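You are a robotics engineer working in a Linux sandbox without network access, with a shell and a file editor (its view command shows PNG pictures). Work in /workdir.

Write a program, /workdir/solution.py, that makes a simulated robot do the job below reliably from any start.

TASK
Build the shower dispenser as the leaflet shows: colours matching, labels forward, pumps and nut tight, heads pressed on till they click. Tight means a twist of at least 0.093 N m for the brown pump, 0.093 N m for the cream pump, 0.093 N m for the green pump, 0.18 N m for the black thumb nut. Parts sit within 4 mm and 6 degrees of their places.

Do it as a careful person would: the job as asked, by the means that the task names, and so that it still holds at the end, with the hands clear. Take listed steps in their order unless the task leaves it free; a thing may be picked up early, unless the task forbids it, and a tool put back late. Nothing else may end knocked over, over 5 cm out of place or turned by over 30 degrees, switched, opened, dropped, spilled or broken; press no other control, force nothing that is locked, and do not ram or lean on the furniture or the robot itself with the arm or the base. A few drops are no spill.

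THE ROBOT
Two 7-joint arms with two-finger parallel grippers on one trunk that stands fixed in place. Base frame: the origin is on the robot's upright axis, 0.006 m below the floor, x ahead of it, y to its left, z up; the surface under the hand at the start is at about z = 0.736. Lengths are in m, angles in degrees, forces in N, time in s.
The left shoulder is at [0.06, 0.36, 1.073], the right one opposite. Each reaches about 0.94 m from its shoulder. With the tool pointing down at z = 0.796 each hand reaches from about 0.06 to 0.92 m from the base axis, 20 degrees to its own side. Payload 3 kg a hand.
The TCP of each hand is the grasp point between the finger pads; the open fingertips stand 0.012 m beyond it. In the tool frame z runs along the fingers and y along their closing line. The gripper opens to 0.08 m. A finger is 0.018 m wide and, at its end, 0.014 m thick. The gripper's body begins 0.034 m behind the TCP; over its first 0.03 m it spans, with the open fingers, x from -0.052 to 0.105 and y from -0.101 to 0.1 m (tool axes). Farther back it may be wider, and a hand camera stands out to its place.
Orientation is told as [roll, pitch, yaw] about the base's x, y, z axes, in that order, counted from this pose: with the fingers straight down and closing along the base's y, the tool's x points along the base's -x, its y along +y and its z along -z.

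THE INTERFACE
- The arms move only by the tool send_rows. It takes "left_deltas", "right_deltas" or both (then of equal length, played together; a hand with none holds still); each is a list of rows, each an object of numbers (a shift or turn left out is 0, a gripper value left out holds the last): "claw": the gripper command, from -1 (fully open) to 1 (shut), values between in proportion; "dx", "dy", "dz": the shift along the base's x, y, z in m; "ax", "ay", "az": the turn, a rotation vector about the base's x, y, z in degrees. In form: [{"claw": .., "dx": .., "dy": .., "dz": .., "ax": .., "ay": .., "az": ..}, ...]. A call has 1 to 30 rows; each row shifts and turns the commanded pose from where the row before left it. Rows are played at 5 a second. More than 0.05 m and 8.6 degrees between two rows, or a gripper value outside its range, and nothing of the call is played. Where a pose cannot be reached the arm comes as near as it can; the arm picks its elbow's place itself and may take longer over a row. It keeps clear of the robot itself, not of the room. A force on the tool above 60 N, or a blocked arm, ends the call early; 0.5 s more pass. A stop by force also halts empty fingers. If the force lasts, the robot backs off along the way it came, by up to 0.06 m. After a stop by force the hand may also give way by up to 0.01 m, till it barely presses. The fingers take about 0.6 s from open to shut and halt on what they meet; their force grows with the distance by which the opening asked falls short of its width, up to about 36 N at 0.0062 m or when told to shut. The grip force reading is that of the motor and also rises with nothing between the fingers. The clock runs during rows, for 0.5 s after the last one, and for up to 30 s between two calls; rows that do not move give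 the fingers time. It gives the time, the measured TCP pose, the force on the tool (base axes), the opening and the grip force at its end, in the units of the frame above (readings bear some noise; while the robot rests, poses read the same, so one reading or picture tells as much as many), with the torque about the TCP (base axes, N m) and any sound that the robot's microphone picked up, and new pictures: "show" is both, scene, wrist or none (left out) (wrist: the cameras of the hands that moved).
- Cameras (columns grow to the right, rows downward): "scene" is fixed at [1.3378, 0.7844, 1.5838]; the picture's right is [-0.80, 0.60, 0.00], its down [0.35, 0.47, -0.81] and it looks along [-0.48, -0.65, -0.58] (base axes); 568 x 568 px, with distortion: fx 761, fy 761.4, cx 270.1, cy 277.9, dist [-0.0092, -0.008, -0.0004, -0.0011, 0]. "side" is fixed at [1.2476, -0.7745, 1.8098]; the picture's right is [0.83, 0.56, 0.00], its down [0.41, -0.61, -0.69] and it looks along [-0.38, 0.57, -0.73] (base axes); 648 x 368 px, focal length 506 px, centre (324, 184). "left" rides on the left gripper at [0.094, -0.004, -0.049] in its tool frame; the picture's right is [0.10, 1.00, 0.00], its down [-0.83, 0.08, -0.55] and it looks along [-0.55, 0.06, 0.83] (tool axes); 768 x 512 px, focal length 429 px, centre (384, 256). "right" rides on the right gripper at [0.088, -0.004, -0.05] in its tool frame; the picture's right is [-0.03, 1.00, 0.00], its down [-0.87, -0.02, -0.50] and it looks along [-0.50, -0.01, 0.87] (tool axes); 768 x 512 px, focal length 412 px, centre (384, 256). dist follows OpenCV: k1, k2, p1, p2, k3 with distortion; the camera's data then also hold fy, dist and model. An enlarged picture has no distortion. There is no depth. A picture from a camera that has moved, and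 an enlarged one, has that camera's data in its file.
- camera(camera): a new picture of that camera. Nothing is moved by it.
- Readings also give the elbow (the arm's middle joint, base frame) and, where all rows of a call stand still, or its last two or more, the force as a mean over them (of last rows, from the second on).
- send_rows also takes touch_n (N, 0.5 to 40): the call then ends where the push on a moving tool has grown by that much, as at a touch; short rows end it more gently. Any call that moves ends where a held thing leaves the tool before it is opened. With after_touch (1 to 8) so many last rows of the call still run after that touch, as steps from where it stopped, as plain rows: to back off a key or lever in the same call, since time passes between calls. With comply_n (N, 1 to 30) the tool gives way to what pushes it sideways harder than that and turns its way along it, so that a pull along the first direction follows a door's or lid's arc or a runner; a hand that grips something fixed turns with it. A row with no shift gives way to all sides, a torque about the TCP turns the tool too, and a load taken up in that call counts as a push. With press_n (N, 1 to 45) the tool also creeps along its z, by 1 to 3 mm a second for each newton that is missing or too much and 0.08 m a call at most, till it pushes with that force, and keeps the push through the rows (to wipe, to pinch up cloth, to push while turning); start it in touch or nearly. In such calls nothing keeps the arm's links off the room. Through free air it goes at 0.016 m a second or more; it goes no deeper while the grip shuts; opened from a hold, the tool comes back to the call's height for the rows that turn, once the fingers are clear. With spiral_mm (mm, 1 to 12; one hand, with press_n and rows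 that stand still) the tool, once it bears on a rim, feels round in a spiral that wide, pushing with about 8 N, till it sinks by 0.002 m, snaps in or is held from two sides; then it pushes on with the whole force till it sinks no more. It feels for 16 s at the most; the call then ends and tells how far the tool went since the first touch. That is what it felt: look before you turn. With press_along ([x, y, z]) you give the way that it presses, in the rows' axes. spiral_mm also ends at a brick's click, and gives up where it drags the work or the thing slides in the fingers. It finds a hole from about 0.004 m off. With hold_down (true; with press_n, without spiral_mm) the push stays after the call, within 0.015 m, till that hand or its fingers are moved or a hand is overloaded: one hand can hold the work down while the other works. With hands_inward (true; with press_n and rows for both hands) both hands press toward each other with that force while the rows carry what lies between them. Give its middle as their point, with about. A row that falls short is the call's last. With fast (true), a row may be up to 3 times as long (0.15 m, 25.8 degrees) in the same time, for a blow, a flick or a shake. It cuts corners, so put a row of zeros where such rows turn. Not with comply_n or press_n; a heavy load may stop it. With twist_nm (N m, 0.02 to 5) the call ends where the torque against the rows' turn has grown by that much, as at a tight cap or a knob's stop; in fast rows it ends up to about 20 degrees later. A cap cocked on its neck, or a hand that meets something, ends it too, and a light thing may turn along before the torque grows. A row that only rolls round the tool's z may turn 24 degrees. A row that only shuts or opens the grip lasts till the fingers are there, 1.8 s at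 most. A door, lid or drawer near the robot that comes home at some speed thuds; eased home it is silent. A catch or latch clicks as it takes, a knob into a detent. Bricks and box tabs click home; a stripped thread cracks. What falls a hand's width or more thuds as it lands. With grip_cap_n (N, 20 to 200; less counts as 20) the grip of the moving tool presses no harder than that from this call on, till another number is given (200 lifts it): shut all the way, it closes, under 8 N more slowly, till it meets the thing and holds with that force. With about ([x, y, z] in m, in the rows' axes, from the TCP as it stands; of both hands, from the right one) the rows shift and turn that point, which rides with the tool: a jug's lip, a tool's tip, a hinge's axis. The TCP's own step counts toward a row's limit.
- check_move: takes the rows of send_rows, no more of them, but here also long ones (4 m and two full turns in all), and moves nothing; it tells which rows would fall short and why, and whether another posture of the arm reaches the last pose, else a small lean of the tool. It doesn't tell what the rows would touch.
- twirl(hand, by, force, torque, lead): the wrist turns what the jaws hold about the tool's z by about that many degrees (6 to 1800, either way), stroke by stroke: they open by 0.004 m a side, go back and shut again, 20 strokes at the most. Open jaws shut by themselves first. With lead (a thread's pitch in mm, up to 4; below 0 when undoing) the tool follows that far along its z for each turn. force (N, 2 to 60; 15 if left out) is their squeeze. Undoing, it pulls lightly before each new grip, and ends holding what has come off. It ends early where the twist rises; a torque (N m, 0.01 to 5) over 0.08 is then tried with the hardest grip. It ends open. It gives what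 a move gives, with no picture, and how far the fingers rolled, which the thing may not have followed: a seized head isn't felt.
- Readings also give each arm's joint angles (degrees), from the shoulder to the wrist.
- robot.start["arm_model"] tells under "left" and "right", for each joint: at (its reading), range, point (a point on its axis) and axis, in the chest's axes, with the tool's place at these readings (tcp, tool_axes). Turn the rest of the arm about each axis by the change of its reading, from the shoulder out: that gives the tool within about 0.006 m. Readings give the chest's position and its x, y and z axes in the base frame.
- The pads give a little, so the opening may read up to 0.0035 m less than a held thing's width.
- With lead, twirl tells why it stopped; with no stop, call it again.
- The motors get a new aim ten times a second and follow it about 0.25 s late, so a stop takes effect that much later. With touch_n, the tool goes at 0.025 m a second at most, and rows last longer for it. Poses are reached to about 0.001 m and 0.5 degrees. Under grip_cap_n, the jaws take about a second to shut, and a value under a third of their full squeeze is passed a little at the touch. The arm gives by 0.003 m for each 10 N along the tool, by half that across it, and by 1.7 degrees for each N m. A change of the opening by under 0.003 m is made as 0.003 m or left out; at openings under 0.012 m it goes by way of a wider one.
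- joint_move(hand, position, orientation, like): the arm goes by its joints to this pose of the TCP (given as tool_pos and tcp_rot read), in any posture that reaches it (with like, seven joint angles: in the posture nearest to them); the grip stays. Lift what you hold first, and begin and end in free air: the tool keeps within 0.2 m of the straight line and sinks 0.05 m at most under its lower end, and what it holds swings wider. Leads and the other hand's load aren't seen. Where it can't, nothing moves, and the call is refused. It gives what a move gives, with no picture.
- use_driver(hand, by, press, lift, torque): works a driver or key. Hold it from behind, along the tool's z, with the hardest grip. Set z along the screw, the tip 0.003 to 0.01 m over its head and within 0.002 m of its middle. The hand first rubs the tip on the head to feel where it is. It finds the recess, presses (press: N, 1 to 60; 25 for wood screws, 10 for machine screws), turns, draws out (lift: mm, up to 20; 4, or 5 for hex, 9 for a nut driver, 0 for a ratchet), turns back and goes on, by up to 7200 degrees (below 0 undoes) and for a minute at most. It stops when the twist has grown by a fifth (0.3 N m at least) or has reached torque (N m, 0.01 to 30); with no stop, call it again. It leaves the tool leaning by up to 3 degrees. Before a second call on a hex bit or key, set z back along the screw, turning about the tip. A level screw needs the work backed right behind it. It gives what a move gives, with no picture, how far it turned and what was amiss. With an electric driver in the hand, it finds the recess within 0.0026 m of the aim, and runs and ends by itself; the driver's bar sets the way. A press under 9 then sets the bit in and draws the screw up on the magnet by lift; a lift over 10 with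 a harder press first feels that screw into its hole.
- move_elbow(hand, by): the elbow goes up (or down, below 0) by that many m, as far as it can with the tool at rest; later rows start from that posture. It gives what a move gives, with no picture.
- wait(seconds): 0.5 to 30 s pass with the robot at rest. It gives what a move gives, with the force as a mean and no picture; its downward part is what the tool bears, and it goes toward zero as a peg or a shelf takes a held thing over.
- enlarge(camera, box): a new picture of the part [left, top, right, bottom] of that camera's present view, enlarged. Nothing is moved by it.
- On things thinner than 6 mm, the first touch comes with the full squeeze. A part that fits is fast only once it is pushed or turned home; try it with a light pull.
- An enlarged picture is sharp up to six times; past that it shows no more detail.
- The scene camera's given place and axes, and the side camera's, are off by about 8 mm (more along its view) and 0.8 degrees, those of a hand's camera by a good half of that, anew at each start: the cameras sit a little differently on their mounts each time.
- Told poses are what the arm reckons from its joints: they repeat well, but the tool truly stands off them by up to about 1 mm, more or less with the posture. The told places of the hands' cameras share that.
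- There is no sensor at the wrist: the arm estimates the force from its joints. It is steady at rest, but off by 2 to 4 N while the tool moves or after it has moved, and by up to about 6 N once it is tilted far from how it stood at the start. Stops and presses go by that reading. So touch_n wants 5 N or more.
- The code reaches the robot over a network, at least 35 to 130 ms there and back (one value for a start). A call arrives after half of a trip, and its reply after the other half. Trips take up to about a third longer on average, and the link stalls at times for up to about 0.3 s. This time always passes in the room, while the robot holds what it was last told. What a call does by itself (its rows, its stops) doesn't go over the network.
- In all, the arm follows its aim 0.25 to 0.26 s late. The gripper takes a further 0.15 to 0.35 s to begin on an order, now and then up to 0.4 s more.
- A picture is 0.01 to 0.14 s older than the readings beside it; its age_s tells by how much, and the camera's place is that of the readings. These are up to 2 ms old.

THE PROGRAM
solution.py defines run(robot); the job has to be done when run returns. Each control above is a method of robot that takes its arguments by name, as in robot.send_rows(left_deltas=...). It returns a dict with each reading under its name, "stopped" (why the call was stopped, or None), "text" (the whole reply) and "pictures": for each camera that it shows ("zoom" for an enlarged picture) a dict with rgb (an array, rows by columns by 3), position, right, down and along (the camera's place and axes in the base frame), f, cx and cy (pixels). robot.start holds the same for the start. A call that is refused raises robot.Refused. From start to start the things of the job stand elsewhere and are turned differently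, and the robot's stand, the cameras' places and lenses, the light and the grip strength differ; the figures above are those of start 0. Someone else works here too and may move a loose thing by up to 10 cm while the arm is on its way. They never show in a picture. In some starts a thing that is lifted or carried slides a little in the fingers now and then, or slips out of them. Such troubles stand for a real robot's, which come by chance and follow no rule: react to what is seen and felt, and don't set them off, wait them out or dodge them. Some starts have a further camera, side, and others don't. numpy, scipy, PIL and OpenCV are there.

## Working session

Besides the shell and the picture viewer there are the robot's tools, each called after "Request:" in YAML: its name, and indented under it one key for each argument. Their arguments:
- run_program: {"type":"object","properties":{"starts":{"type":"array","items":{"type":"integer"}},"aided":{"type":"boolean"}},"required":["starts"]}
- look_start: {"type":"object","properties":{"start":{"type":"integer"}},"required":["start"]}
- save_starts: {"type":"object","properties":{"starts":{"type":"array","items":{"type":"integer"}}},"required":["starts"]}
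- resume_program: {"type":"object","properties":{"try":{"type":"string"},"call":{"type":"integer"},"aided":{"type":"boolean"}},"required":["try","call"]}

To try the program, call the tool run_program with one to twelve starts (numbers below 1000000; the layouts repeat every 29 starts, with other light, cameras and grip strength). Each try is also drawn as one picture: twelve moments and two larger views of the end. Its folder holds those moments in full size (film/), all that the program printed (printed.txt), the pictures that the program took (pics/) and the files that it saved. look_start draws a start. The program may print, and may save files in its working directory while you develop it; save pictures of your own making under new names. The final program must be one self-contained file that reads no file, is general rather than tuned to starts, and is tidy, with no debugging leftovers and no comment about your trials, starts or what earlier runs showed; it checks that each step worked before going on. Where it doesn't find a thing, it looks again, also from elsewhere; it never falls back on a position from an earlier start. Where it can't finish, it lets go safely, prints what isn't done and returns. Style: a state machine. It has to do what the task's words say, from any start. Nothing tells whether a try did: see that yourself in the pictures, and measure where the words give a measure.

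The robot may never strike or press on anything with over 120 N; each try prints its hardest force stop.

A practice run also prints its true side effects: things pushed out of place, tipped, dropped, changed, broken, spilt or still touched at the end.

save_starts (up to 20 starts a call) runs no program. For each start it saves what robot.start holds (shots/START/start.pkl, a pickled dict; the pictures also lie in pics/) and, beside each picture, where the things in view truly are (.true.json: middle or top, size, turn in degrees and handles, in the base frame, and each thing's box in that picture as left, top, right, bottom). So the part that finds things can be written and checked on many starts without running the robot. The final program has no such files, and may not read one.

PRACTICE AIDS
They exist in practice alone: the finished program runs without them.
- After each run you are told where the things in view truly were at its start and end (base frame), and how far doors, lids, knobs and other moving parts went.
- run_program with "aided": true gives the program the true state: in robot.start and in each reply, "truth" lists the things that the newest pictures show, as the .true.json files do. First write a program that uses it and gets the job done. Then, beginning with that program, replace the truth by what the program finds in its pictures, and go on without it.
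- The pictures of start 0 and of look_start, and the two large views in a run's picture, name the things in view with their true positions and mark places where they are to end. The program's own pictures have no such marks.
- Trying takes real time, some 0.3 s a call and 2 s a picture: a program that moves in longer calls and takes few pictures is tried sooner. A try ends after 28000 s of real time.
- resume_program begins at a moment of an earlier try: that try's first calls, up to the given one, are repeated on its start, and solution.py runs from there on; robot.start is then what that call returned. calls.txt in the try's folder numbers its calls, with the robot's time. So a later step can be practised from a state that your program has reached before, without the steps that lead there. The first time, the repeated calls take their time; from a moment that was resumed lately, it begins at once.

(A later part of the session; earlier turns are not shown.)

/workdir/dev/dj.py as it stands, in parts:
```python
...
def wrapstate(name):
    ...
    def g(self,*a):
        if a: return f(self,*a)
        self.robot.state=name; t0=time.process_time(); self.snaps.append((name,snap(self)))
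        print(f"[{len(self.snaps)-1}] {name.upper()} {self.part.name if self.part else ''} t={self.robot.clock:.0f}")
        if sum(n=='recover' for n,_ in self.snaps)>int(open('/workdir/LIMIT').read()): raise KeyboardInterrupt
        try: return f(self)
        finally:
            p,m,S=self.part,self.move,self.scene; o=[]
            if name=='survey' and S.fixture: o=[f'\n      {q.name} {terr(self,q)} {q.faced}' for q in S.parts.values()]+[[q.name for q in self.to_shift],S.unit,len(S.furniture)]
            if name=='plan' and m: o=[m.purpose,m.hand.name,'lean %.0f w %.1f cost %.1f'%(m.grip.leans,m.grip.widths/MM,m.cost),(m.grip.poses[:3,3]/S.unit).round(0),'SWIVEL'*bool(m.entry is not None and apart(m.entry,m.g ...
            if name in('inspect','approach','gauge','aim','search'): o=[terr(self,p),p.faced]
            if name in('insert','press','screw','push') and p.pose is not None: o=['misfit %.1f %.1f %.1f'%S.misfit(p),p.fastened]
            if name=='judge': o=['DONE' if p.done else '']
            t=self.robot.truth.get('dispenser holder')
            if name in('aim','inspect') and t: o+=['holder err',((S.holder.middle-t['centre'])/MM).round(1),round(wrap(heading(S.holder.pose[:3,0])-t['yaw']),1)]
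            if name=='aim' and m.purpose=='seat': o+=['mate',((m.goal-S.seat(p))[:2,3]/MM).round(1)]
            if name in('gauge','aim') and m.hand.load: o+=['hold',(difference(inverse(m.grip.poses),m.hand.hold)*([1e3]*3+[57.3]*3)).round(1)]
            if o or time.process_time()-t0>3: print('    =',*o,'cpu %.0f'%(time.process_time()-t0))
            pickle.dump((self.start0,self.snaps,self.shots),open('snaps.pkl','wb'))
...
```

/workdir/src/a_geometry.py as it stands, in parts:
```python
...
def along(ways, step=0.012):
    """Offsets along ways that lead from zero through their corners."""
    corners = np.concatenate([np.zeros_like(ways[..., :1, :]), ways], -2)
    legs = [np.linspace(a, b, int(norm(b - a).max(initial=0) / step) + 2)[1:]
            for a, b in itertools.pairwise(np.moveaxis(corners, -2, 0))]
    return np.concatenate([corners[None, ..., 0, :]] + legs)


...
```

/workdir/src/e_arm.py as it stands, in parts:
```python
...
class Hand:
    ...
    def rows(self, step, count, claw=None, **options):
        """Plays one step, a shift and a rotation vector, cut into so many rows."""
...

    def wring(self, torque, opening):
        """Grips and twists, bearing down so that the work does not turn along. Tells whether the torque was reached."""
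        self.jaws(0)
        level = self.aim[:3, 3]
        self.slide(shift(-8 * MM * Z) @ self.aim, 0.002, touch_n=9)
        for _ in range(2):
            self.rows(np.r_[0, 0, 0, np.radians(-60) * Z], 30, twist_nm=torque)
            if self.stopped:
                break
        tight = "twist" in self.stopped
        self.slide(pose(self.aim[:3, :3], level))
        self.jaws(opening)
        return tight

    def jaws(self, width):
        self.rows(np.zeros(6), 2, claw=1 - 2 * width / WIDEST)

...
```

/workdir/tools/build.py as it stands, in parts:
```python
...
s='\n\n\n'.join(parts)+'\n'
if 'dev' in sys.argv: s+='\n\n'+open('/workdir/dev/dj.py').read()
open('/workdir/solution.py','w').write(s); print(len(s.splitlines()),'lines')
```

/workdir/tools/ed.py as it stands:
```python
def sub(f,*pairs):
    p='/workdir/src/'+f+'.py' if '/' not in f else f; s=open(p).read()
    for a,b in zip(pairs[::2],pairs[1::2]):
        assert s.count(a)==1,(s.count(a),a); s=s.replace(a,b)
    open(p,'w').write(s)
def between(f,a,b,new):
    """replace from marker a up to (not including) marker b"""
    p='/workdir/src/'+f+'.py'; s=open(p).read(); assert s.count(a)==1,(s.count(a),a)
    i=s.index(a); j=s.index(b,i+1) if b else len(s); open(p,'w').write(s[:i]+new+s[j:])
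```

```bash
cd /workdir; cat src/c_vision.py; cat dev/harness.py; cat tools/lg.py; cat dev/rp.py
```

```text
from b_models import *
# ---------------------------------------------------------------- pictures

class Mount:
    """What is known of one camera: the correction of its told place, and how it shows the board and the table."""

    def __init__(self):
        self.pose, self.board, self.wood = np.eye(4), np.log([110, 125, 110]), np.array([0.4, 0.24, -0.2])


class View:
    """A picture with its camera."""

    def __init__(self, picture, mount=None, tool=None, width=None):
        self.rgb, self.f = np.ascontiguousarray(picture["rgb"]), picture["f"]
        self.centre = np.array([picture["cx"], picture["cy"]]) - 0.5
        self.size = np.array(self.rgb.shape[1::-1])
        axes = np.array([picture["right"], picture["down"], picture["along"]]).T
        self.told = pose(Rotation.from_matrix(axes).as_matrix(), picture["position"])
        self.mount, self.slack, self.tool, self.width = mount or Mount(), np.zeros(6), tool, width
        self.blinds = [] if tool is None else [Body(gripper_shape(width), tool)]

    @cached_property
    def smooth(self):
        return cv2.GaussianBlur(self.rgb.astype(np.float32), (0, 0), 0.8)

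    @property
    def pose(self):
        return nudged(self.told @ self.mount.pose, self.slack)

    @property
    def eye(self):
        return self.pose[:3, 3]

    def project(self, points):
        """Pixels and depths of points."""
        place = self.pose
        local = (points - place[:3, 3]) @ place[:3, :3]
        return self.centre + self.f * local[..., :2] / np.maximum(local[..., 2:], 1e-3), local[..., 2]

    def within(self, pixels, border=4):
        return ((pixels > border) & (pixels < self.size - 1 - border)).all(-1)

    def sees(self, points, bodies=(), swell=1 * MM):
        seen, eye = self.within(self.project(points)[0]), self.eye
        for body, margin in [(b, 3 * MM) for b in self.blinds] + [(b, swell) for b in bodies]:
            seen[seen] = ~body.hides(points[seen], eye, margin)
        return seen

    def colours(self, points):
        return sample(self.smooth, self.project(points)[0])

    def balance(self, board, wood):
        """Takes the colours at these points of the board and of the table as the measure of all others."""
        if len(board) > 20:
            self.mount.board = np.median(np.log(self.colours(board) + 8), axis=0)
        self.board = self.mount.board
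        if len(board) > 20 and len(wood) > 20:
            self.mount.wood = np.median(self.hues(wood), axis=1)
        self.wood = self.mount.wood

    def hues(self, points):
        """Light, redness and blueness at these points, as logarithms against the board's."""
        red, green, blue = np.moveaxis(np.log(self.colours(points) + 8) - self.board, -1, 0)
        return (red + green + blue) / 3, red - green, blue - green

    def shows(self, colour, points):
        """How likely it is that this colour is what shows at each point."""
        (light, red, blue), (wood_light, wood_red, wood_blue) = self.hues(points), self.wood
        margins = {"green": (-0.08 - red - blue, 0.05 - red, 0.02 - blue),
                   "brown": (red - max(0.2, wood_red - 0.03), (wood_light - 0.15 - light) / 3),
                   "cream": ((light - 0.1) / 3, 0.55 * (wood_red - wood_blue) + 0.04 - red + blue, red + blue - 0.03),
                   "black": ((-0.12 - light) / 3, red + blue - 0.08, blue + 0.05),
                   "steel": (red + blue - 0.07, blue + 0.04, red - 0.02),
                   "blue": (blue - 0.08, 0.04 - red)}[colour]
        return special.expit(np.array(margins) / 0.02).prod(0)

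    def fingertips(self):
        """The trace of the camera's own fingertips, which does not depend on where the arm stands."""
        rigid = copy.copy(self)
        rigid.slack, rigid.blinds = np.zeros(6), []
        return traces(Body(fingertip_shape(self.width), self.tool), [rigid])

    @cached_property
    def edge_distances(self):
        """For eight directions, the distance from each pixel to an edge that runs that way, in quarter pixels."""
        roots = 2 * np.sqrt(cv2.GaussianBlur(self.smooth, (0, 0), 0.7) + 15)
        grey = unit(roots)
        slopes = [cv2.Sobel(roots, -1, *order, scale=0.25) for order in ((1, 0), (0, 1))]
        gx, gy = (2.4 * g - 1.4 * grey * (g * grey).sum(-1, keepdims=True) for g in slopes)
        double = ((gx + 1j * gy) ** 2).mean(-1)
        slope = 100 * np.sqrt(double)
        edges = cv2.Canny(slope.real.astype(np.int16), slope.imag.astype(np.int16), 35, 75, L2gradient=True) > 0
        way = np.angle(-double, deg=True) / 2
        maps = [cv2.distanceTransform(np.uint8(~edges | (np.abs(wrap(way - 22.5 * k, 180)) > 24)), cv2.DIST_L2, 3)
                for k in range(8)]
        return np.uint8(np.minimum(maps, 63) * 4)

    def edges(self, pixels, normals, reach):
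        """Offsets along the normals to the likeliest edge within reach pixels, and how clear each is (0 to 1)."""
        steps = np.arange(-np.ceil(reach) - 2, np.ceil(reach) + 2.5)
        aside = np.array([-1.5, 0, 1.5])[:, None, None, None] * (normals[:, ::-1] * [1, -1])[:, None]
        strips = sample(self.smooth, pixels[:, None] + steps[:, None] * normals[:, None] + aside)
        middle = strips.mean(0)
        across = contrast(middle[:, 2:], middle[:, :-2])
        sideways = contrast(strips[0], strips[2])[:, 2:-2] / 1.5
        before, here, after = across[:, :-2], across[:, 1:-1], across[:, 2:]
        strength = here / np.sqrt(middle[:, 2:-2].mean(-1) + 15)
        clear = ((here >= before) & (here > after) & (here > 1.7 * sideways)) * strength ** 2 / (strength ** 2 + 0.4)
        best = (clear * (1 + 0.1 * np.log1p(strength)) * np.exp(-(steps[2:-2] / reach) ** 2)).argmax(1)
        a, b, c, clear = (values[np.arange(len(best)), best] for values in (before, here, after, clear))
        return steps[best + 2] + np.clip(0.5 * (a - c) / np.minimum(a - 2 * b + c, -1e-6), -0.5, 0.5), clear


def sample(image, pixels):
    flat = np.clip(pixels, -9999, 9999).reshape(-1, 2).astype(np.float32)
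    padded = np.vstack([flat, np.zeros((256 - len(flat) % 256, 2), np.float32)]).reshape(-1, 256, 2)
    values = cv2.remap(image, padded, None, cv2.INTER_LINEAR, borderMode=cv2.BORDER_REPLICATE)
    return values.reshape((-1,) + image.shape[2:])[:len(flat)].reshape(pixels.shape[:-1] + image.shape[2:])


def contrast(a, b):
    """How much two colours differ; a change of hue counts for more than a change of light."""
    change, grey = a - b, a + b + 1
    light = np.einsum("...k,...k", change, grey) ** 2 / np.einsum("...k,...k", grey, grey)
    return np.sqrt(np.maximum(light + 6 * (np.einsum("...k,...k", change, change) - light), 0) / 3)


class Trace:
    """The edges of a body that a view should show."""

    def __init__(self, body, view, others=(), most=400):
        self.body, self.view = body, view
        shape, eye = body.shape, apply(inverse(body.pose), view.eye)
        index = np.flatnonzero(shape.outline(eye))
        index = index[view.within(view.project(apply(body.pose, shape.points[index]))[0])]
        stride = len(index) // most + 1
        index = index[::stride]
        index = index[~shape.hides(shape.points[index], eye)]
        self.index = index[view.sees(apply(body.pose, shape.points[index]), [b for b in others if b is not body])]
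        sight = unit(eye - shape.points[self.index])
        self.lengths = shape.lengths[self.index] * norm(np.cross(shape.tangents[self.index], sight))

    def match(self, reach, growth=1.0):
        """Seeks each edge within reach metres of where it should be."""
        body, view = self.body, self.view
        self.points = apply(body.pose, body.shape.points[self.index] * growth)
        self.pixels, depths = view.project(self.points)
        ahead = view.project(self.points + 1e-4 * body.shape.tangents[self.index] @ body.pose[:3, :3].T)[0]
        self.normals = unit(ahead - self.pixels)[:, ::-1] * [1, -1]
        self.reach = float(np.clip(reach * view.f / np.median(depths), 1.5, 40))
        self.offsets, self.clear = view.edges(self.pixels, self.normals, self.reach)
        spread = 0.35 * self.reach
        self.weights = self.lengths * self.clear / (1 + (self.offsets / spread) ** 2) / (spread + 0.5) ** 2
        slant = ((self.pixels - view.centre) * self.normals).sum(1) / view.f
        self.slopes = np.c_[self.normals, -slant] * (view.f / depths[:, None]) @ view.pose[:3, :3].T
        return self

    def rates(self, origin):
        """Pixels of offset for each unit of a shift, and of a turn about origin."""
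        return np.c_[self.slopes, np.cross(self.points - origin, self.slopes)]

    @property
    def hits(self):
        return self.clear * np.exp(-(self.offsets / (0.75 * self.reach)) ** 2)


def traces(body, views, others=(), most=400):
    return [trace for trace in (Trace(body, view, others, most) for view in views) if len(trace.index) > 5]


def agreement(body, views, others=(), reach=1.5 * MM):
    """The share of the body's edges that the views confirm."""
    matched = [trace.match(reach) for trace in traces(body, views, others)]
    return sum(t.hits @ t.lengths for t in matched) / (sum(t.lengths.sum() for t in matched) + 5)


def likeness(shape, poses, moves, views, others=(), blur=3 * MM):
    """A quick guess of agreement() for each of many poses near one place, after each of these moves."""
    centre = apply(poses, shape.middle).mean(0)
    falloff = np.arange(256, dtype=np.float32) / 4
    hits, total = np.zeros((len(poses), len(moves))), np.full(len(poses), 1e-6)
    for view in views:
        middle, depth = view.project(centre)
        if depth < 0.03 or not view.within(middle, -shape.radius * view.f / depth):
            continue
        eyes = apply(inverse(poses), view.eye)
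        weights = shape.outline(eyes) * shape.lengths * np.sqrt(1.001 - (unit(eyes) @ shape.tangents.T) ** 2)
        sums, count = weights.sum(1), 64
        marks = (np.cumsum(sums) - sums)[:, None] + sums[:, None] * (np.arange(count) + 0.5) / count
        index = np.searchsorted(np.cumsum(weights), marks) % weights.shape[1]
        points = apply(poses, shape.points[index])
        pixels = view.project(points)[0]
        ahead = view.project(apply(poses, (shape.points + 1e-4 * shape.tangents)[index]))[0]
        way = np.round(heading(ahead - pixels) / 22.5).astype(np.int32) % 8
        seen = view.sees(points.reshape(-1, 3), others).reshape(index.shape).astype(np.float32)
        spots = pixels.round().astype(np.int32) @ np.int32([1, view.size[0]]) + way * np.int32(view.size.prod())
        steps = (view.project(centre + moves)[0] - middle).round().astype(np.int32) @ np.int32([1, view.size[0]])
        near = np.exp(-(falloff * np.float32(depth / (blur * view.f))) ** 2)
        found = near[view.edge_distances.take(spots[..., None] + steps, mode="clip")]
        hits += (seen[:, None] @ found)[:, 0]
        total += seen.sum(1)
    return hits / (0.7 * total + 0.3 * total.max() + 5)[:, None]


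def likeliest(shape, poses, moves, *sight):
    scores = likeness(shape, poses, moves, *sight) - norm(moves)
    which, move = np.unravel_index(scores.argmax(), scores.shape)
    return shift(moves[move]) @ poses[which]


# How far a body may be off its supposed pose, along and about three axes.
FREE = (0.01, 0.01, 0.01, 0.3, 0.3, 0.3)
LEVEL = (0.01, 0.01, 1e-6, 1e-6, 1e-6, 0.3)
NUDGED = (0.003, 0.003, 1e-6, 1e-6, 1e-6, 0.05)
SHIFTED = (0.003, 0.003, 0.0003, 1e-6, 1e-6, 1e-6)
PINCHED = np.array([0.002, 0.001, 0.002, 0.02, 0.005, 0.05])


def fit(body, views, reaches, others=(), freedom=FREE, axes=np.eye(3), stretch=False, riders=()):
    """Moves a body, with the riders on it, till its edges lie on those of the views.

    reaches: how far edges are sought (mm), round by round. With stretch the body may also seem larger or
    smaller than its shape; gives that factor.
    """
    first, growth = body.pose, 1.0
    both = np.kron(np.eye(2), axes)
    prior = np.eye(7) * (400 if stretch else 1e14)
    prior[:6, :6] = both @ np.diag(np.array(freedom) ** -2.0) @ both.T
    for reach in reaches:
        shown = [trace for member in (body, *riders) for trace in traces(member, views, others)]
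        for _ in range(2):
            normal, pull, origin = prior.copy(), prior[:, :6] @ difference(body.pose, first), body.pose[:3, 3]
            for trace in shown:
                trace.match(reach * MM, growth)
                rates = np.c_[trace.rates(origin), (trace.slopes * (trace.points - origin)).sum(1)]
                normal += rates.T @ (rates * trace.weights[:, None])
                pull += rates.T @ (trace.weights * trace.offsets)
            step = np.linalg.solve(normal, pull)
            growth += step[6]
            body.move(step, riders)
    return growth


# ---------------------------------------------------------------- the fixture

TABLE_HEIGHT = 0.736
SLACK = np.array([0.5 * MM] * 3 + [0.001] * 3)


def find_board(views):
    """A rough pose of the work board: the large oblong that is greener and darker than the wood round it."""
    cell = 0.008
    xs, ys = np.arange(0.1, 1.3, cell), np.arange(-1.0, 1.0, cell)
    floor = np.stack(np.meshgrid(xs, ys, [TABLE_HEIGHT], indexing="ij"), -1)[:, :, 0]
    votes, counts = np.zeros((2,) + floor.shape[:2], np.float32)
    for view in views:
        pixels = view.project(floor)[0]
        seen = view.within(pixels)
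        colour = np.log(sample(cv2.blur(view.smooth, (5, 5)), pixels) + 4)
        green, light = colour[..., 1] - colour[..., 0], colour[..., 0]
        if seen.sum() > 500:
            wood = seen & (light >= np.percentile(light[seen], 60))
            green, light = green - np.median(green[wood]), light - np.median(light[wood])
            votes += seen * np.where((green > 0.07) & (light < -0.25) & (light > -1.4), 1, -1)
            counts += seen
    votes /= np.maximum(counts, 1)
    patch = np.stack(np.meshgrid(*[np.arange(-55, 56) * cell] * 2, [0], indexing="ij"), -1)[:, :, 0]
    half = np.array([np.ptp(BOARD_X), np.ptp(BOARD_Y)]) * MM / 2
    best = (-np.inf, None)
    for yaw in range(0, 180, 2):
        outside = (np.abs(patch @ turn(Z, yaw)[:3, :2]) - half).max(-1)
        mask = (outside < 0) * 1.0 - ((outside > 0.01) & (outside < 0.06))
        score = cv2.filter2D(votes, -1, (mask / np.abs(mask).sum()).astype(np.float32), borderType=cv2.BORDER_CONSTANT)
        if score.max() > best[0]:
            best = (score.max(), shift(floor.reshape(-1, 3)[score.argmax()]) @ turn(Z, yaw))
    return best[1] if best[0] > 0.25 else None


def calibrate(fixture, views, tips, reaches, others=()):
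    """Fits the places of the cameras and, given fingertips to go by, the fixture's pose and size. Gives its growth."""
    mounts = list({id(view.mount): view.mount for view in views}.values())
    growth = 1.0
    for reach in reaches:
        shown = traces(fixture, views, others, 900)
        slack = SLACK if reach < 4 else SLACK / 100
        spreads = np.concatenate([[0.02, 0.02, 0.02, 1e-7, 1e-7, 0.1, 0.05] if tips else [1e-7] * 7]
                                 + [[0.004] * 3 + [0.01] * 3] * len(mounts) + [slack] * len(shown))
        for _ in range(2):
            normal = np.diag(spreads ** -2.0)
            pull = -normal @ np.concatenate([np.zeros(7)] + [difference(np.eye(4), m.pose) for m in mounts]
                                            + [trace.view.slack for trace in shown])
            for k, trace in enumerate(shown):
                trace.match(reach * MM, growth)
                camera, origin = trace.view.pose, fixture.pose[:3, 3]
                own = -trace.rates(camera[:3, 3])
                rates = np.c_[trace.rates(origin), (trace.slopes * (trace.points - origin)).sum(1),
                              own @ np.kron(np.eye(2), camera[:3, :3]), own]
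                at = np.r_[0:7, 7 + 6 * mounts.index(trace.view.mount) + np.arange(6),
                           7 + 6 * (len(mounts) + k) + np.arange(6)]
                normal[np.ix_(at, at)] += rates.T @ (rates * trace.weights[:, None])
                pull[at] += rates.T @ (trace.weights * trace.offsets)
            for trace in tips:
                camera = trace.match(MM).view.pose
                rates = -trace.rates(camera[:3, 3]) @ np.kron(np.eye(2), camera[:3, :3])
                at = 7 + 6 * mounts.index(trace.view.mount) + np.arange(6)
                normal[np.ix_(at, at)] += rates.T @ (rates * trace.weights[:, None])
                pull[at] += rates.T @ (trace.weights * trace.offsets)
            step = np.linalg.solve(normal, pull)
            fixture.pose, growth = nudged(fixture.pose, step), growth * (1 + step[6])
            steps = step[7:].reshape(-1, 6)
            for mount, move in zip(mounts, steps):
                mount.pose = mount.pose @ nudged(np.eye(4), move)
            for trace, move in zip(shown, steps[len(mounts):]):
                trace.view.slack = trace.view.slack + move
    return growth


def seat_camera(tips):
    """Shifts a hand's camera till it sees its own fingertips where they are."""
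    body, mount = tips[0].body, tips[0].view.mount
    mount.pose = np.eye(4)
    depths, moves = box([0], [0], np.arange(-18, 19) * MM), box(*[np.arange(-14, 14, 0.5) * MM] * 2, [0])
    score = -(norm(depths[:, None] + moves) / 0.04) ** 2 * len(tips)
    for trace in tips:
        axes = trace.view.pose[:3, :3].T
        score += likeness(body.shape, shift(depths @ axes) @ trace.body.pose, moves @ axes, [trace.view], blur=0.6 * MM)
    depth, move = np.unravel_index(score.argmax(), score.shape)
    mount.pose = shift(-depths[depth] - moves[move])


def find_fixture(rough, views):
    """The fixture and the kit's scale, or None. This calibrates the cameras of the views."""
    tips = [trace for view in views for trace in view.fingertips()]
    for least, scale in itertools.product((0.68, 0.55), (1.0, 1.06, 0.95)):
        for view in views:
            view.slack = np.zeros(6)
        for mount in {trace.view.mount for trace in tips}:
            seat_camera([trace for trace in tips if trace.view.mount is mount])
        board = Body(board_shape(scale), rough @ shift([0, -np.mean(BOARD_Y) * MM, 0]))
        for reaches in ((35, 25, 18), (15, 12, 8, 5)):
            scale *= calibrate(board, views, tips, reaches)
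            board.shape = board_shape(scale)
        shape = fixture_shape(scale)
        ways = [Body(shape, about(board.middle, turn(Z, yaw)) @ board.pose) for yaw in (0, 180)]
        fixture = max(ways, key=lambda body: agreement(body, views, reach=5 * MM))
        for reaches in ((8, 6, 4), (3, 2, 1.2)):
            scale *= calibrate(fixture, views, tips, reaches)
            fixture.shape = fixture_shape(scale)
        if agreement(fixture, views) > least:
            return fixture, scale
    return None


# ---------------------------------------------------------------- the things round the board

def edge_support(starts, ends, views):
    """How well the views show a straight edge between each of these pairs of points."""
    points = np.linspace(*np.broadcast_arrays(starts, ends), 24)
    hits = total = 0
    for view in views:
        pixels = view.project(points)[0]
        seen = view.within(pixels)
        way = np.round(heading(pixels[-1] - pixels[0]) / 22.5).astype(int) % 8
        column, row = np.moveaxis(np.clip(pixels.round(), 0, view.size - 1).astype(int), -1, 0)
        hits = hits + (seen * np.exp(-(view.edge_distances[way, row, column] / 8) ** 2)).sum(0)
        total = total + seen.sum(0)
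    return hits / (total + 20)


def find_leaflet(table, views):
    """The leaflet on its stand behind the board. table is the fixture's frame, lowered to the table's top."""
    places = table @ shift(box([0], np.arange(0.125, 0.3, 0.002), [0]))[:, None] @ turn(Z, np.arange(-15, 15, 0.5))
    support = edge_support(apply(places, -0.17 * X), apply(places, 0.17 * X), views)
    foot = places[np.unravel_index(support.argmax(), support.shape)]
    ends = []
    for side in (-1, 1):
        corners = box(side * np.arange(0.08, 0.36, 0.001), [0], [0])
        support = edge_support(apply(foot, corners), apply(foot, corners + [0, 0.11, 0.204]), views)
        ends.append(corners[np.flatnonzero(support > 0.55 * support.max())[-1], 0] - side * 1.5 * MM)
    scale = (ends[1] - ends[0]) / 0.391
    leaflet = Body(leaflet_shape(scale), foot @ shift([np.mean(ends), 0.086 * scale, 0]))
    leaflet.shape = leaflet_shape(scale * fit(leaflet, views, (4, 3), freedom=LEVEL, stretch=True))
    return leaflet if 0.85 < scale < 1.35 else None


def find_basket(table, views):
    """The basket, by its rim round the blue cloth in it."""
    cells = box(np.arange(-0.9, 0.9, 0.01), np.arange(-0.4, 0.4, 0.01), [0.04])
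    blue = np.zeros(len(cells))
    for view in (view for view in views if view.tool is not None):
        blue += view.sees(apply(table, cells)) * (view.shows("blue", apply(table, cells)) - 0.5)
    if (blue > 0).sum() < 30:
        return None
    cloth = np.median(cells[blue > 0], axis=0) * [1, 1, 0]
    offsets, heights, best = np.arange(0.08, 0.2, 0.0015), np.arange(0.072, 0.105, 0.002), (0, None)
    for yaw in np.arange(-10, 11):
        place = table @ shift(cloth) @ turn(Z, yaw)
        sides, middles = place @ turn(Z, [0, 90, 180, 270]), box(offsets, [0], heights)
        support = edge_support(apply(sides, middles - 0.08 * Y), apply(sides, middles + 0.08 * Y), views)
        likely = np.abs(offsets - np.array([0.12, 0.155, 0.12, 0.155])[:, None]) < 0.04
        support = (support.reshape(4, len(offsets), -1) + 0.3 * offsets[:, None]) * likely[..., None]
        score = support.max(1).sum(0)
        if score.max() > best[0]:
            east, north, west, south = offsets[support[..., score.argmax()].argmax(1)] + 2 * MM
            shape = basket_shape((east + west) / 2 / MM, (north + south) / 2 / MM, heights[score.argmax()] / MM + 1)
            best = (score.max(), Body(shape, place @ shift([(east - west) / 2, (north - south) / 2, 0])))
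    return best[1]
"""dev only: logging wrapper round the robot, checkpoints, overlays"""
import numpy; numpy.set_printoptions(suppress=True,legacy='1.25',linewidth=200)
import pickle,time,json,os,re,sys,cv2,numpy as np
class Logged:
    def __init__(s,robot):
        s.r=robot; s.start=robot.start; s.Refused=robot.Refused; s.n=0; s.clock=0; s.state=''; s.truth={t['name']:t for t in robot.start.get('truth',[])}
    def __getstate__(s): return {'start':s.start,'n':s.n,'truth':s.truth}
    def __setstate__(s,d): s.__dict__.update(d)
    def __getattr__(s,name):
        if name.startswith('_') or name=='r': raise AttributeError(name)
        def call(**k):
            s.n+=1
            if os.path.exists('STOP') or os.path.exists('/workdir/STOP'): raise KeyboardInterrupt
            r=getattr(s.r,name)(**k); s.clock=r.get('clock',s.clock)
            s.truth.update({t['name']:t for t in r.get('truth') or []})
            h=k.get('hand') or ('left' if 'left_deltas' in k else 'right' if 'right_deltas' in k else None)
            if h and (name!='joint_move' or r['stopped'] or 'heard' in r['text']):
                rows=k.get(h+'_deltas',[]); d=[round(1000*sum(x.get(a,0) for x in rows),1) for a in ('dx','dy','dz')]
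                opt={a:b for a,b in k.items() if not a.endswith('deltas') and a not in('hand','like','position','orientation')}
                if rows and 'claw' in rows[0]: opt['w']=round(40*(1-rows[0]['claw']),1)
                extra=[l for l in r['text'].splitlines() if l.strip() and not re.match(r'(left|right|stopped|clock|chest|truth|Played \d+ of|played)',l)]
                print(f"   #{s.n} {h[0]} {name[:5]} {d if any(d) else ''} {opt or ''} z {r[h+'_tool_pos'][2]:.4f} F {r[h+'_ft_force']} Tz {r[h+'_ft_torque'][2]} w {1000*r[h+'_gripper_width']:.1f} g {r[h+'_grip_force']} {'STOP '+re.sub(r'; the commanded.*|stopped in | \(.* hand\)','',r['stopped']).replace('the force on the tool changed by as much as was asked','touch') if r['stopped'] else ''} | {' '.join(extra)[:260]}".replace("'",''),flush=True)
            return r
        return call
def overlay(ns,name,view,bodies,others=None):
    img=view.rgb.copy()
    for b in bodies:
        if b.pose is None: continue
        t=ns['Trace'](b,view,bodies if others is None else others,4000)
        for p in view.project(ns['apply'](b.pose,b.shape.points[t.index]))[0]: cv2.circle(img,tuple(np.round(p*8).astype(int).tolist()),7,(255,0,255),-1,cv2.LINE_AA,3)
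    os.makedirs('ov',exist_ok=True); cv2.imwrite(f'ov/{name}.jpg',img[...,::-1],[cv2.IMWRITE_JPEG_QUALITY,92])
def checkpoint(job,tag):
    pickle.dump(job,open(f'ck_{job.robot.n}.pkl','wb')); print('CHECKPOINT',job.robot.n,tag,flush=True)
def restore(robot,path):
    job=pickle.load(open(path,'rb')); job.robot.r=robot; job.robot.Refused=robot.Refused
    r=robot.wait(seconds=0.5); job.robot.n+=1
    for h in job.hands: h.note(r)
    return job

def quiet():
    sys.stdout=open('log.txt','w',buffering=1)
# compact view of a run's log: lg.py RUN [from [to]] ; -v shows calls
import sys,glob,re
a=[x for x in sys.argv[1:] if x[0]!='-']; L=open(sorted(glob.glob(f'/workdir/runs/*{a[0]}'))[-1]+'/log.txt').read().splitlines()
lo,hi=(int(a[1]) if len(a)>1 else 1),(int(a[2]) if len(a)>2 else 9999); k=0; cur=''; out=[]; q='-q' in sys.argv
for l in L:
    m=re.match(r'\[(\d+)\] (\w+) (.*) t=(\d+)',l)
    if m: k=int(m[1]); cur=f'{k} {m[2][:5]} {m[3][:1]}{m[3].split()[-1][:2] if m[3] else ""}'; st=m[2]; pecks=0; continue
    if not lo<=k<=hi: continue
    if l.startswith('   #'):
        pecks+='touch_n: 6' in l
        if '-v' in sys.argv or re.search('heard|left the tool|60 N|blocked',l) and not(st=='PRESS' and 'click' in l and q): out.append(f'{k} '+re.sub(r'send_ | Tz \S+|\| $','',l.strip())[:170])
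    elif l.startswith('    ='):
        t=re.sub(r' cpu [0-9]$|True |holder err.*?\] \S+' if '-h' not in sys.argv else ' cpu [0-9]$','',l[5:]).strip(); t=re.sub(r'\s+',' ',t)
        if st=='INSERT': t+=f' pecks {pecks}'
        if t and not(q and st not in('PLAN','INSERT','SCREW','PUSH','SEARCH') and 'LOST' not in t): out.append(cur+' '+t)
    else: out.append(f'{k} '+l[:170])
print('\n'.join(out))
"""offline replay of a dev run's snapshots and pictures"""
import sys,pickle,glob,time; sys.path[:0]=['/workdir/src','/workdir/tools']
import numpy; numpy.set_printoptions(suppress=True,legacy='1.25',linewidth=200)
from g_job import *
from common import grid
TN={'bottle':'dispenser bottle','pump':'pump','head':'pump head'}
def tname(p): return {'plate':'lock plate','nut':'black thumb nut'}.get(p.kind) or f'{p.colour} {TN[p.kind]}'
class Run:
    def __init__(s,name):
        s.dir=sorted(glob.glob(f'/workdir/runs/*{name}'))[-1]; s.start,s.snaps,s.shots=pickle.load(open(s.dir+'/snaps.pkl','rb')); s.Refused=KeyError
        s.files=sorted((f for f in glob.glob(s.dir+'/pics/*.png') if not f.split('/')[-1].startswith('000_')),key=lambda f:int(f.split('/')[-1].split('_')[0])); s.j=None
    def job(s,k):
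        d=s.snaps[k][1]
        if s.j is None:
            s.j=j=Job(s); S=j.scene; S.furnish(Body(None,d['fix']),d['unit']/MM)
            S.furniture+=[Body(Shape([c/MM for c in so],spacing=8,grain=5),p) for so,p in d['furn']]
        j=s.j; S=j.scene; S.fixture.pose,S.holder.pose,S.table,S.order,S.mishaps=d['fix'],d['holder'],d['table'],d['order'],list(d['mishaps'])
        for key,p in S.parts.items(): p.__dict__.update(d['parts'][key])
        for h,e in zip(j.hands,d['hands']):
            h.mount.__dict__.update(e['mount']); h.illusion=e.get('illusion'); h.pose,h.aim,h.posture,h.width,h.hold=(e[a] for a in('pose','aim','posture','width','hold')); h.grip=e['grip'] and Grips(**e['grip']); h.load=e['load'] and S.parts[e['load']]
        j.part=d['part'] and S.parts[d['part']]
        return j
    def views(s,k):
        j=s.job(max(k,1)); out=[]
        for f,sh in zip(s.files,s.shots):
            if sh['k']==k:
                T=sh['told']; h=j.hands[HANDS.index(sh['hand'])]
                v=View(dict(rgb=cv2.imread(f)[...,::-1],f=sh['f'],cx=384,cy=256,right=T[:3,0],down=T[:3,1],along=T[:3,2],position=T[:3,3]),h.mount,sh['tool'],sh['width']); v.truth=sh['truth']; v.hand=h
                out.append(j.scene.balance(v))
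        return out
def draw(view,bodies,others=None,k=1,col=(255,0,255),img=None):
    img=cv2.resize(view.rgb,None,fx=k,fy=k,interpolation=cv2.INTER_CUBIC) if img is None else img
    for b in bodies:
        if b.pose is None: continue
        t=Trace(b,view,[o for o in (bodies if others is None else others) if o.pose is not None],3000)
        for p in (view.project(apply(b.pose,b.shape.points[t.index]))[0]+0.5)*k-0.5: cv2.circle(img,tuple(np.round(p*8).astype(int).tolist()),6,col,-1,cv2.LINE_AA,3)
    return img
def crop(img,view,point,half,k=1):
    c=np.clip(view.project(point)[0],half,view.size-half).astype(int)*k; return img[c[1]-half*k:c[1]+half*k,c[0]-half*k:c[0]+half*k]
def show(imgs,n=2,W=1150):
    g=grid([np.ascontiguousarray(i[...,::-1]) for i in imgs],n); k=min(1,W/g.shape[1]); cv2.imwrite('/workdir/v/a.png',cv2.resize(g,None,fx=k,fy=k,interpolation=cv2.INTER_AREA))
def err(p,v): t=v.truth[tname(p)]; return ((p.middle-t['centre'])/MM).round(1),round(wrap(heading(p.pose[:3,0])-t['yaw']),1),tilt(p.pose).round(1),t.get('tilt')
def D(a,b): return (difference(a,b)*([1e3]*3+[57.3]*3)).round(1)
if __name__=='__main__':
    R=Run(sys.argv[1]); out=[]
    for k in map(int,sys.argv[2:]):
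        vs=R.views(k); j=R.job(min(k+1,len(R.snaps)-1))
        for v in vs:
            if v.hand.load: v.hand.load.pose=v.tool@v.hand.hold
            out.append(draw(v,j.scene.bodies()))
    show(out)
```

```bash
cd /workdir; ls runs | tail -12; for d in $(ls -d runs/* | tail -2); do echo $d; tail -40 $d/printed.txt | cut -c1-330; done
```

```text
025_start0
025_start2
026_start2
027_start0
027_start1
027_start2
027_start3
028_start1
028_start3
028_start4
028_start7
029_start4
runs/028_start7
Trouble: the cream head is not where it was
Not done: steel plate, brown pump, cream pump, green pump, black nut, brown head, cream head, green head
END t=5812 real 9807
runs/029_start4
holder [('brown', 100.0), ('cream', 100.0), ('green', 100.0), ('dispe', 100.0)] [0.754, 0.03, 0.799]
  down z 0.848 yaw -65.8 F [-0.8, 0.3, 8.1] Tz -0.23 
  twist z 0.8481 yaw -71.3 F [-0.4, -0.7, 1.4] Tz -0.12  row 4 (left hand): the torque grew by the am
holder [('brown', 100.0), ('cream', 100.0), ('green', 100.0), ('dispe', 100.0)] [0.754, 0.03, 0.799]
  down z 0.8481 yaw -71.3 F [-3.7, 0.5, 9.6] Tz -0.14 
  twist z 0.848 yaw -74.1 F [-1.0, -0.5, 1.5] Tz 0.03  row 3 (left hand): the torque grew by the am
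holder [('brown', 100.0), ('cream', 100.0), ('green', 100.0), ('dispe', 100.0)] [0.754, 0.03, 0.799]
  grip z 0.848 yaw -74.1 F [-0.5, -0.8, 0.6] Tz 0.01 
  press twist z 0.8478 yaw -77.0 F [-0.3, -1.8, 2.0] Tz -0.07  row 4 (left hand): the torque grew by the am
  open z 0.8473 yaw -77.0 F [0.2, -1.9, 0.8] Tz -0.06 
holder [('brown', 99.0), ('cream', 99.0), ('green', 100.0), ('dispe', 100.0)] [0.755, 0.031, 0.799]
  grip z 0.8474 yaw -77.0 F [0.3, -1.9, 0.9] Tz -0.07 
  bare twist z 0.8474 yaw -79.4 F [-0.6, -1.7, 1.9] Tz 0.05  row 3 (left hand): the torque grew by the am
  open z 0.8472 yaw -79.4 F [0.0, -0.5, 1.5] Tz -0.01 
holder [('brown', 100.0), ('cream', 100.0), ('green', 100.0), ('dispe', 100.0)] [0.754, 0.032, 0.799]
  down z 0.8473 yaw -79.4 F [-2.9, 0.8, 9.8] Tz -0.01 
  twist 0.40 z 0.8472 yaw -82.4 F [0.4, -0.9, 2.7] Tz -0.1  row 3 (left hand): the torque grew by the am
holder [('brown', 100.0), ('cream', 100.0), ('green', 100.0), ('dispe', 100.0)] [0.754, 0.032, 0.799]
  down z 0.8465 yaw -82.3 F [-0.3, -0.1, 9.7] Tz -0.13 
  twist 0.55 z 0.8467 yaw -85.6 F [0.0, -0.8, 1.7] Tz 0.01  row 3 (left hand): the torque grew by the am
holder [('brown', 100.0), ('cream', 100.0), ('green', 100.0), ('dispe', 100.0)] [0.754, 0.032, 0.799]
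```

```bash
cd /workdir; cat runs/029_start4/printed.txt | head -40 | cut -c1-250; tail -45 solution.py; python tools/lg.py 028_start4 -v | grep -A22 -m1 'twirl' | cut -c1-200
```

```text
holder [('brown', 100.0), ('cream', 100.0), ('green', 100.0), ('dispe', 100.0)] [0.754, 0.03, 0.799]
  down z 0.848 yaw -65.8 F [-0.8, 0.3, 8.1] Tz -0.23 
  twist z 0.8481 yaw -71.3 F [-0.4, -0.7, 1.4] Tz -0.12  row 4 (left hand): the torque grew by the am
holder [('brown', 100.0), ('cream', 100.0), ('green', 100.0), ('dispe', 100.0)] [0.754, 0.03, 0.799]
  down z 0.8481 yaw -71.3 F [-3.7, 0.5, 9.6] Tz -0.14 
  twist z 0.848 yaw -74.1 F [-1.0, -0.5, 1.5] Tz 0.03  row 3 (left hand): the torque grew by the am
holder [('brown', 100.0), ('cream', 100.0), ('green', 100.0), ('dispe', 100.0)] [0.754, 0.03, 0.799]
  grip z 0.848 yaw -74.1 F [-0.5, -0.8, 0.6] Tz 0.01 
  press twist z 0.8478 yaw -77.0 F [-0.3, -1.8, 2.0] Tz -0.07  row 4 (left hand): the torque grew by the am
  open z 0.8473 yaw -77.0 F [0.2, -1.9, 0.8] Tz -0.06 
holder [('brown', 99.0), ('cream', 99.0), ('green', 100.0), ('dispe', 100.0)] [0.755, 0.031, 0.799]
  grip z 0.8474 yaw -77.0 F [0.3, -1.9, 0.9] Tz -0.07 
  bare twist z 0.8474 yaw -79.4 F [-0.6, -1.7, 1.9] Tz 0.05  row 3 (left hand): the torque grew by the am
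  open z 0.8472 yaw -79.4 F [0.0, -0.5, 1.5] Tz -0.01 
holder [('brown', 100.0), ('cream', 100.0), ('green', 100.0), ('dispe', 100.0)] [0.754, 0.032, 0.799]
  down z 0.8473 yaw -79.4 F [-2.9, 0.8, 9.8] Tz -0.01 
  twist 0.40 z 0.8472 yaw -82.4 F [0.4, -0.9, 2.7] Tz -0.1  row 3 (left hand): the torque grew by the am
holder [('brown', 100.0), ('cream', 100.0), ('green', 100.0), ('dispe', 100.0)] [0.754, 0.032, 0.799]
  down z 0.8465 yaw -82.3 F [-0.3, -0.1, 9.7] Tz -0.13 
  twist 0.55 z 0.8467 yaw -85.6 F [0.0, -0.8, 1.7] Tz 0.01  row 3 (left hand): the torque grew by the am
holder [('brown', 100.0), ('cream', 100.0), ('green', 100.0), ('dispe', 100.0)] [0.754, 0.032, 0.799]
import numpy as np
def run(robot):
    h='left' if robot.start['left_tool_pos'][2]<0.9 else 'right'
    def go(n,tag,**k):
        row={a:k.pop(a)/(1 if a=='claw' else n) for a in list(k) if a in('dz','az','claw')}
        r=robot.send_rows(**{h+'_deltas':[row or {'dz':0.}]*n},**k)
        if tag: print(' ',tag,'z',r[h+'_tool_pos'][2],'yaw',r[h+'_tcp_rot'][2],'F',r[h+'_ft_force'],'Tz',r[h+'_ft_torque'][2],(r['stopped'] or '')[10:55])
    def holder():
        t=[t for t in robot.camera(camera='scene')['truth'] if 'holder' in t['name'] or 'bottle' in t['name']]; print('holder',[(x['name'][:5],x['yaw']) for x in t],t[-1]['centre'])
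    holder()
    for torque in (0.17,0.3):
        go(2,'',claw=1.); go(2,'down',dz=-0.005); go(30,'twist',az=-60,twist_nm=torque); go(2,'',claw=-0.1); holder()
    go(2,'grip',claw=1.); go(30,'press twist',az=-60,twist_nm=0.3,press_n=12); go(2,'open',claw=-0.1); holder()
    go(2,'grip',claw=1.); go(15,'bare twist',az=-30,twist_nm=0.3); go(2,'open',claw=-0.1); holder()
    for torque in (0.4,0.55):
        go(2,'',claw=1.); go(2,'down',dz=-0.005); go(15,'twist %.2f'%torque,az=-30,twist_nm=torque); go(2,'',claw=-0.1); holder()
94 #240 l twirl  {by: 1163.9486303817189, force: 20, torque: 0.08, lead: 3.0} z 0.8488 F [0.6, -1.1, 0.9] w 47.2 g 0.1 STOP the twist at the wrist rose to the torque asked f
94 #241 l   z 0.8489 F [0.2, -0.7, 0.6] w 47.2 g 0.1  |
94 #242 l  {w: 0.0} z 0.8488 F [0.2, -0.5, 0.5] w 30.0 g 30.7  |
94 #243 l [0.0, 0.0, -8.0] {touch_n: 9} z 0.8488 F [0.0, -1.5, 1.3] w 30.0 g 30.3 STOP row 5: touch |
94 #244 l  {twist_nm: 0.17} z 0.8488 F [-0.4, -1.9, 1.4] w 30.2 g 30.8 STOP row 5: the torque grew by the amount asked |
94 #245 l [-0.2, -0.3, 0.0]  z 0.8488 F [-0.3, -1.7, 1.5] w 30.2 g 30.6  |
94 #246 l  {w: 42.8} z 0.8488 F [-0.4, -1.9, 1.5] w 43.2 g 0.1  |
94 #247 l twirl  {by: 392.9486303817189, force: 20, torque: 0.08, lead: 3.0} z 0.8487 F [0.7, -0.2, 1.2] w 46.5 g 0.0 STOP the twist at the wrist rose to the torque asked fo
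94 #248 l   z 0.8487 F [0.2, -0.6, 0.9] w 46.5 g 0.1  |
94 #249 l  {w: 0.0} z 0.8488 F [0.3, -0.5, 0.9] w 30.0 g 31.2  |
94 #250 l [0.0, 0.0, -8.0] {touch_n: 9} z 0.8488 F [-0.7, -0.3, 1.1] w 30.0 g 30.7 STOP row 5: touch |
94 #251 l  {twist_nm: 0.17} z 0.8488 F [1.2, -1.4, 2.1] w 30.0 g 31.2 STOP row 4: the torque grew by the amount asked |
94 #252 l [-0.3, -0.1, -0.1]  z 0.8488 F [1.4, -1.2, 2.0] w 30.0 g 31.0  |
94 #253 l  {w: 42.8} z 0.8487 F [1.3, -1.5, 2.0] w 43.0 g 0.0  |
94 #254 l twirl  {by: 302.9486303817189, force: 20, torque: 0.08, lead: 3.0} z 0.8489 F [-0.6, -0.6, 0.2] w 46.4 g 0.1 STOP the twist at the wrist rose to the torque asked f
94 #255 l   z 0.8488 F [-0.6, 0.4, 0.2] w 46.4 g 0.1  |
94 #256 l  {w: 0.0} z 0.8488 F [-0.5, 0.3, 0.7] w 30.0 g 30.8  |
94 #257 l [0.0, 0.0, -8.0] {touch_n: 9} z 0.8488 F [-0.6, 0.4, 1.2] w 30.0 g 30.6 STOP row 5: touch |
94 #258 l  {twist_nm: 0.17} z 0.8488 F [-0.2, 0.2, 1.6] w 30.0 g 31.0 STOP row 4: the torque grew by the amount asked |
94 #259 l [-0.1, 0.3, 0.1]  z 0.8488 F [0.2, 0.2, 1.3] w 30.0 g 30.9  |
94 #260 l  {w: 42.8} z 0.8487 F [0.0, 0.2, 1.1] w 43.0 g 0.0  |
94 #261 l twirl  {by: 212.94863038171889, force: 20, torque: 0.08, lead: 3.0} z 0.8487 F [0.8, -0.4, 0.7] w 46.4 g 0.0 STOP the twist at the wrist rose to the torque asked f
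94 #262 l   z 0.8489 F [-0.3, 0.3, -0.2] w 46.4 g 0.1  |Traceback (most recent call last):
  File "/workdir/tools/lg.py", line 17, in <module>
    print('\n'.join(out))
    ~~~~~^^^^^^^^^^^^^^^^
BrokenPipeError: [Errno 32] Broken pipe
```

```bash
cd /workdir/tools; cat > /tmp/e1.py <<'E'
from ed import *
between('e_arm','    def wring(self','    def jaws(self','''    def wring(self, torque, opening):
        """Grips and twists, bearing down so that the work does not turn along. Tells whether the torque was reached."""
        bearing, twist = np.r_[-5 * MM * Z, 0 * Z], np.r_[0 * Z, np.radians(-30) * Z]
        self.jaws(0)
        self.rows(bearing, 2)
        for _ in range(2):
            self.rows(twist, 30, twist_nm=torque)
            if self.stopped:
                break
        else:
            self.rows(-bearing, 2)
        tight = "torque" in self.stopped
        self.jaws(opening)
        return tight

''')
sub('/workdir/dev/dj.py',"        try: return f(self)\n","        if self.robot.clock>2800: raise KeyboardInterrupt\n        try: return f(self)\n")
E
PYTHONPATH=. python /tmp/e1.py; cd ../dev; cat top.py; cat t12.py; cat ../tools/par.sh; ls ../cache | head -50; OPENBLAS_NUM_THREADS=1 python top.py 3 5 6 1
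```

```text
from sv import *
COL={'brown':(40,70,130),'cream':(200,230,240),'green':(60,160,60),None:(150,150,150),'steel':(150,150,150),'black':(0,0,0)}
def scene_of(s):
    """offline scene with reference poses; furniture cached"""
    P,sc,ms,sl=pickle.load(open(f'/workdir/cache/fix{s}.pkl','rb'))
    S=Scene(); S.furnish(Body(None,P),sc); f=f'/workdir/cache/furn{s}.pkl'
    if not os.path.exists(f):
        S2,views,T,st=ready(s); lf,bk=find_leaflet(S2.table,views),find_basket(S2.table,views)
        for p in st['pictures'].values(): p['rgb']=np.zeros_like(p['rgb'])
        pickle.dump(([(b.shape.solids,b.pose) for b in (lf,bk) if b],st),open(f,'wb'))
    fs,st=pickle.load(open(f,'rb'))
    S.furniture+=[Body(Shape([c/MM for c in so],spacing=8,grain=5),p) for so,p in fs]
    for k,p in pickle.load(open(f'/workdir/cache/ref{s}.pkl','rb'))[0].items(): S.parts[k[0],k[1] or {'plate':'steel','nut':'black'}[k[0]]].pose=p
    return S,st
def top(S,label,k=0.62):
    W,H=int(960*k),int(560*k); img=np.full((H,W,3),(150,190,215),np.uint8); B=inverse(S.fixture.pose)
    def px(p): q=apply(B,p)/MM; return np.stack([(q[...,0]+520)*k,(290-q[...,1])*k],-1).round().astype(np.int32)
    def dr(b,c,fill=True,sol=None):
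        for so in sol or b.shape.solids:
            hull=cv2.convexHull(px(apply(b.pose,so)))
            if fill: cv2.fillConvexPoly(img,hull,c)
            cv2.polylines(img,[hull],True,(0,0,0) if fill else c,1)
    dr(S.fixture,(110,120,100),sol=S.fixture.shape.solids[:1])
    for b in S.furniture[1:]: dr(b,(220,220,220))
    for p in S.parts.values():
        if p.pose is None: continue
        dr(p,COL[p.colour]); t=tilt(p.pose)
        if p.kind=='plate': dr(p,(255,0,255),False,p.shape.solids[1:])
        if t>3 and not(p.kind=='pump' and t>75): cv2.putText(img,'%d'%t,tuple((px(p.centre)+[8,-8]).tolist()),0,0.4,(0,0,255),1)
    dr(S.fixture,(0,140,255),False,S.fixture.shape.solids[1:])
    for y,c in ((0.36,(255,0,0)),(-0.36,(0,0,255))): cv2.circle(img,tuple(px(np.array([0.06,y,0.75])).tolist()),int(800*k),c,1)
    cv2.putText(img,str(label),(5,20),0,0.7,(0,0,0),2); img[-1]=0; img[:,-1]=0
    return img
if __name__=='__main__':
    cv2.imwrite('/workdir/v/a.png',grid([top(scene_of(s)[0],s) for s in map(int,sys.argv[1:])],3))
# offline planning over the layouts
from t13 import *
def rest(S,p,m):
    if not m.grip: return m.goal
    g=m.goal.copy()
    if m.purpose=='rack': g[2,3]=S.at(RACK_HOLES[0])[2]; return g
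    if tilt(g)<30: g=about(apply(g,p.core),swing(g[:3,2],Z))@g
    g[2,3]-=apply(g,p.shape.corners)[:,2].min()-S.fixture.pose[2,3]; return g
if __name__=='__main__':
  for s in map(int,sys.argv[1:]):
    S,H=setup(s); t0=time.time(); o=[]
    for p in S.parts.values(): p.faced=True; p.n=0
    early=[p for p in S.loose() if boxed_in(S,H,p)]; last=None
    while S.loose():
        t1=time.time(); kind=min((p.kind for p in S.loose()),key=STEPS.index)
        ps=early or [p for p in S.loose() if p.kind==kind]; due=not early
        P=Planner(S,H,last) if last in ps else min((Planner(S,H,p) for p in ps),key=lambda P:P.pick_cost); p=P.part
        if not P.picks and (b:=hindrance(S,H,p)): p=b; P=Planner(S,H,b); due=False
        m=P.best(due); p.n+=1; txt=('' if due else '!')+p.colour[0]+p.kind[:2]+':'; last=p
        if not m or p.n>5: txt+='FAIL(%d,%d)'%(len(P.exits()),len(P.picks)); m=None
        else: txt+='%s%s%d/%.1f'%(m.hand.name[0].upper(),{'seat':'','rack':'k','spot':'r','drag':'DRAG','shove':'SHOVE'}[m.purpose],round(m.grip.leans) if m.grip else 0,m.cost)+'SW'*bool(m.grip and apart(m.entry,m.grip.poses,MM,3)>1)
        if not m or m.purpose=='seat': p.pose=S.seat(p) if m else None; p.done=True
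        else: p.pose=rest(S,p,m)
        if p in early and (p.done or not boxed_in(S,H,p)): early.remove(p)
        if not(p.done and m and m.cost<3): o.append(txt+('(%ds)'%(time.time()-t1) if time.time()-t1>10 else ''))
    print(s,'%.0fs'%(time.time()-t0),*o,flush=True)
#!/bin/bash
# par.sh script args...: split args over two processes
export OPENBLAS_NUM_THREADS=1; f=$1; shift; a=("$@"); n=$(( (${#a[@]}+1)/2 ))
python $f "${a[@]:0:$n}" > /tmp/o1 2>&1 & python $f "${a[@]:$n}" > /tmp/o2 2>&1; wait; cat /tmp/o1 /tmp/o2
fix0.pkl
fix1.pkl
fix10.pkl
fix11.pkl
fix12.pkl
fix13.pkl
fix14.pkl
fix15.pkl
fix16.pkl
fix17.pkl
fix18.pkl
fix19.pkl
fix2.pkl
fix20.pkl
fix21.pkl
fix22.pkl
fix23.pkl
fix24.pkl
fix25.pkl
fix26.pkl
fix27.pkl
fix28.pkl
fix3.pkl
fix4.pkl
fix5.pkl
fix6.pkl
fix7.pkl
fix8.pkl
fix9.pkl
furn0.pkl
furn1.pkl
furn10.pkl
furn11.pkl
furn12.pkl
furn13.pkl
furn14.pkl
furn15.pkl
furn16.pkl
furn17.pkl
furn18.pkl
furn19.pkl
furn2.pkl
furn20.pkl
furn21.pkl
furn22.pkl
furn23.pkl
furn24.pkl
furn25.pkl
furn26.pkl
furn27.pkl
```

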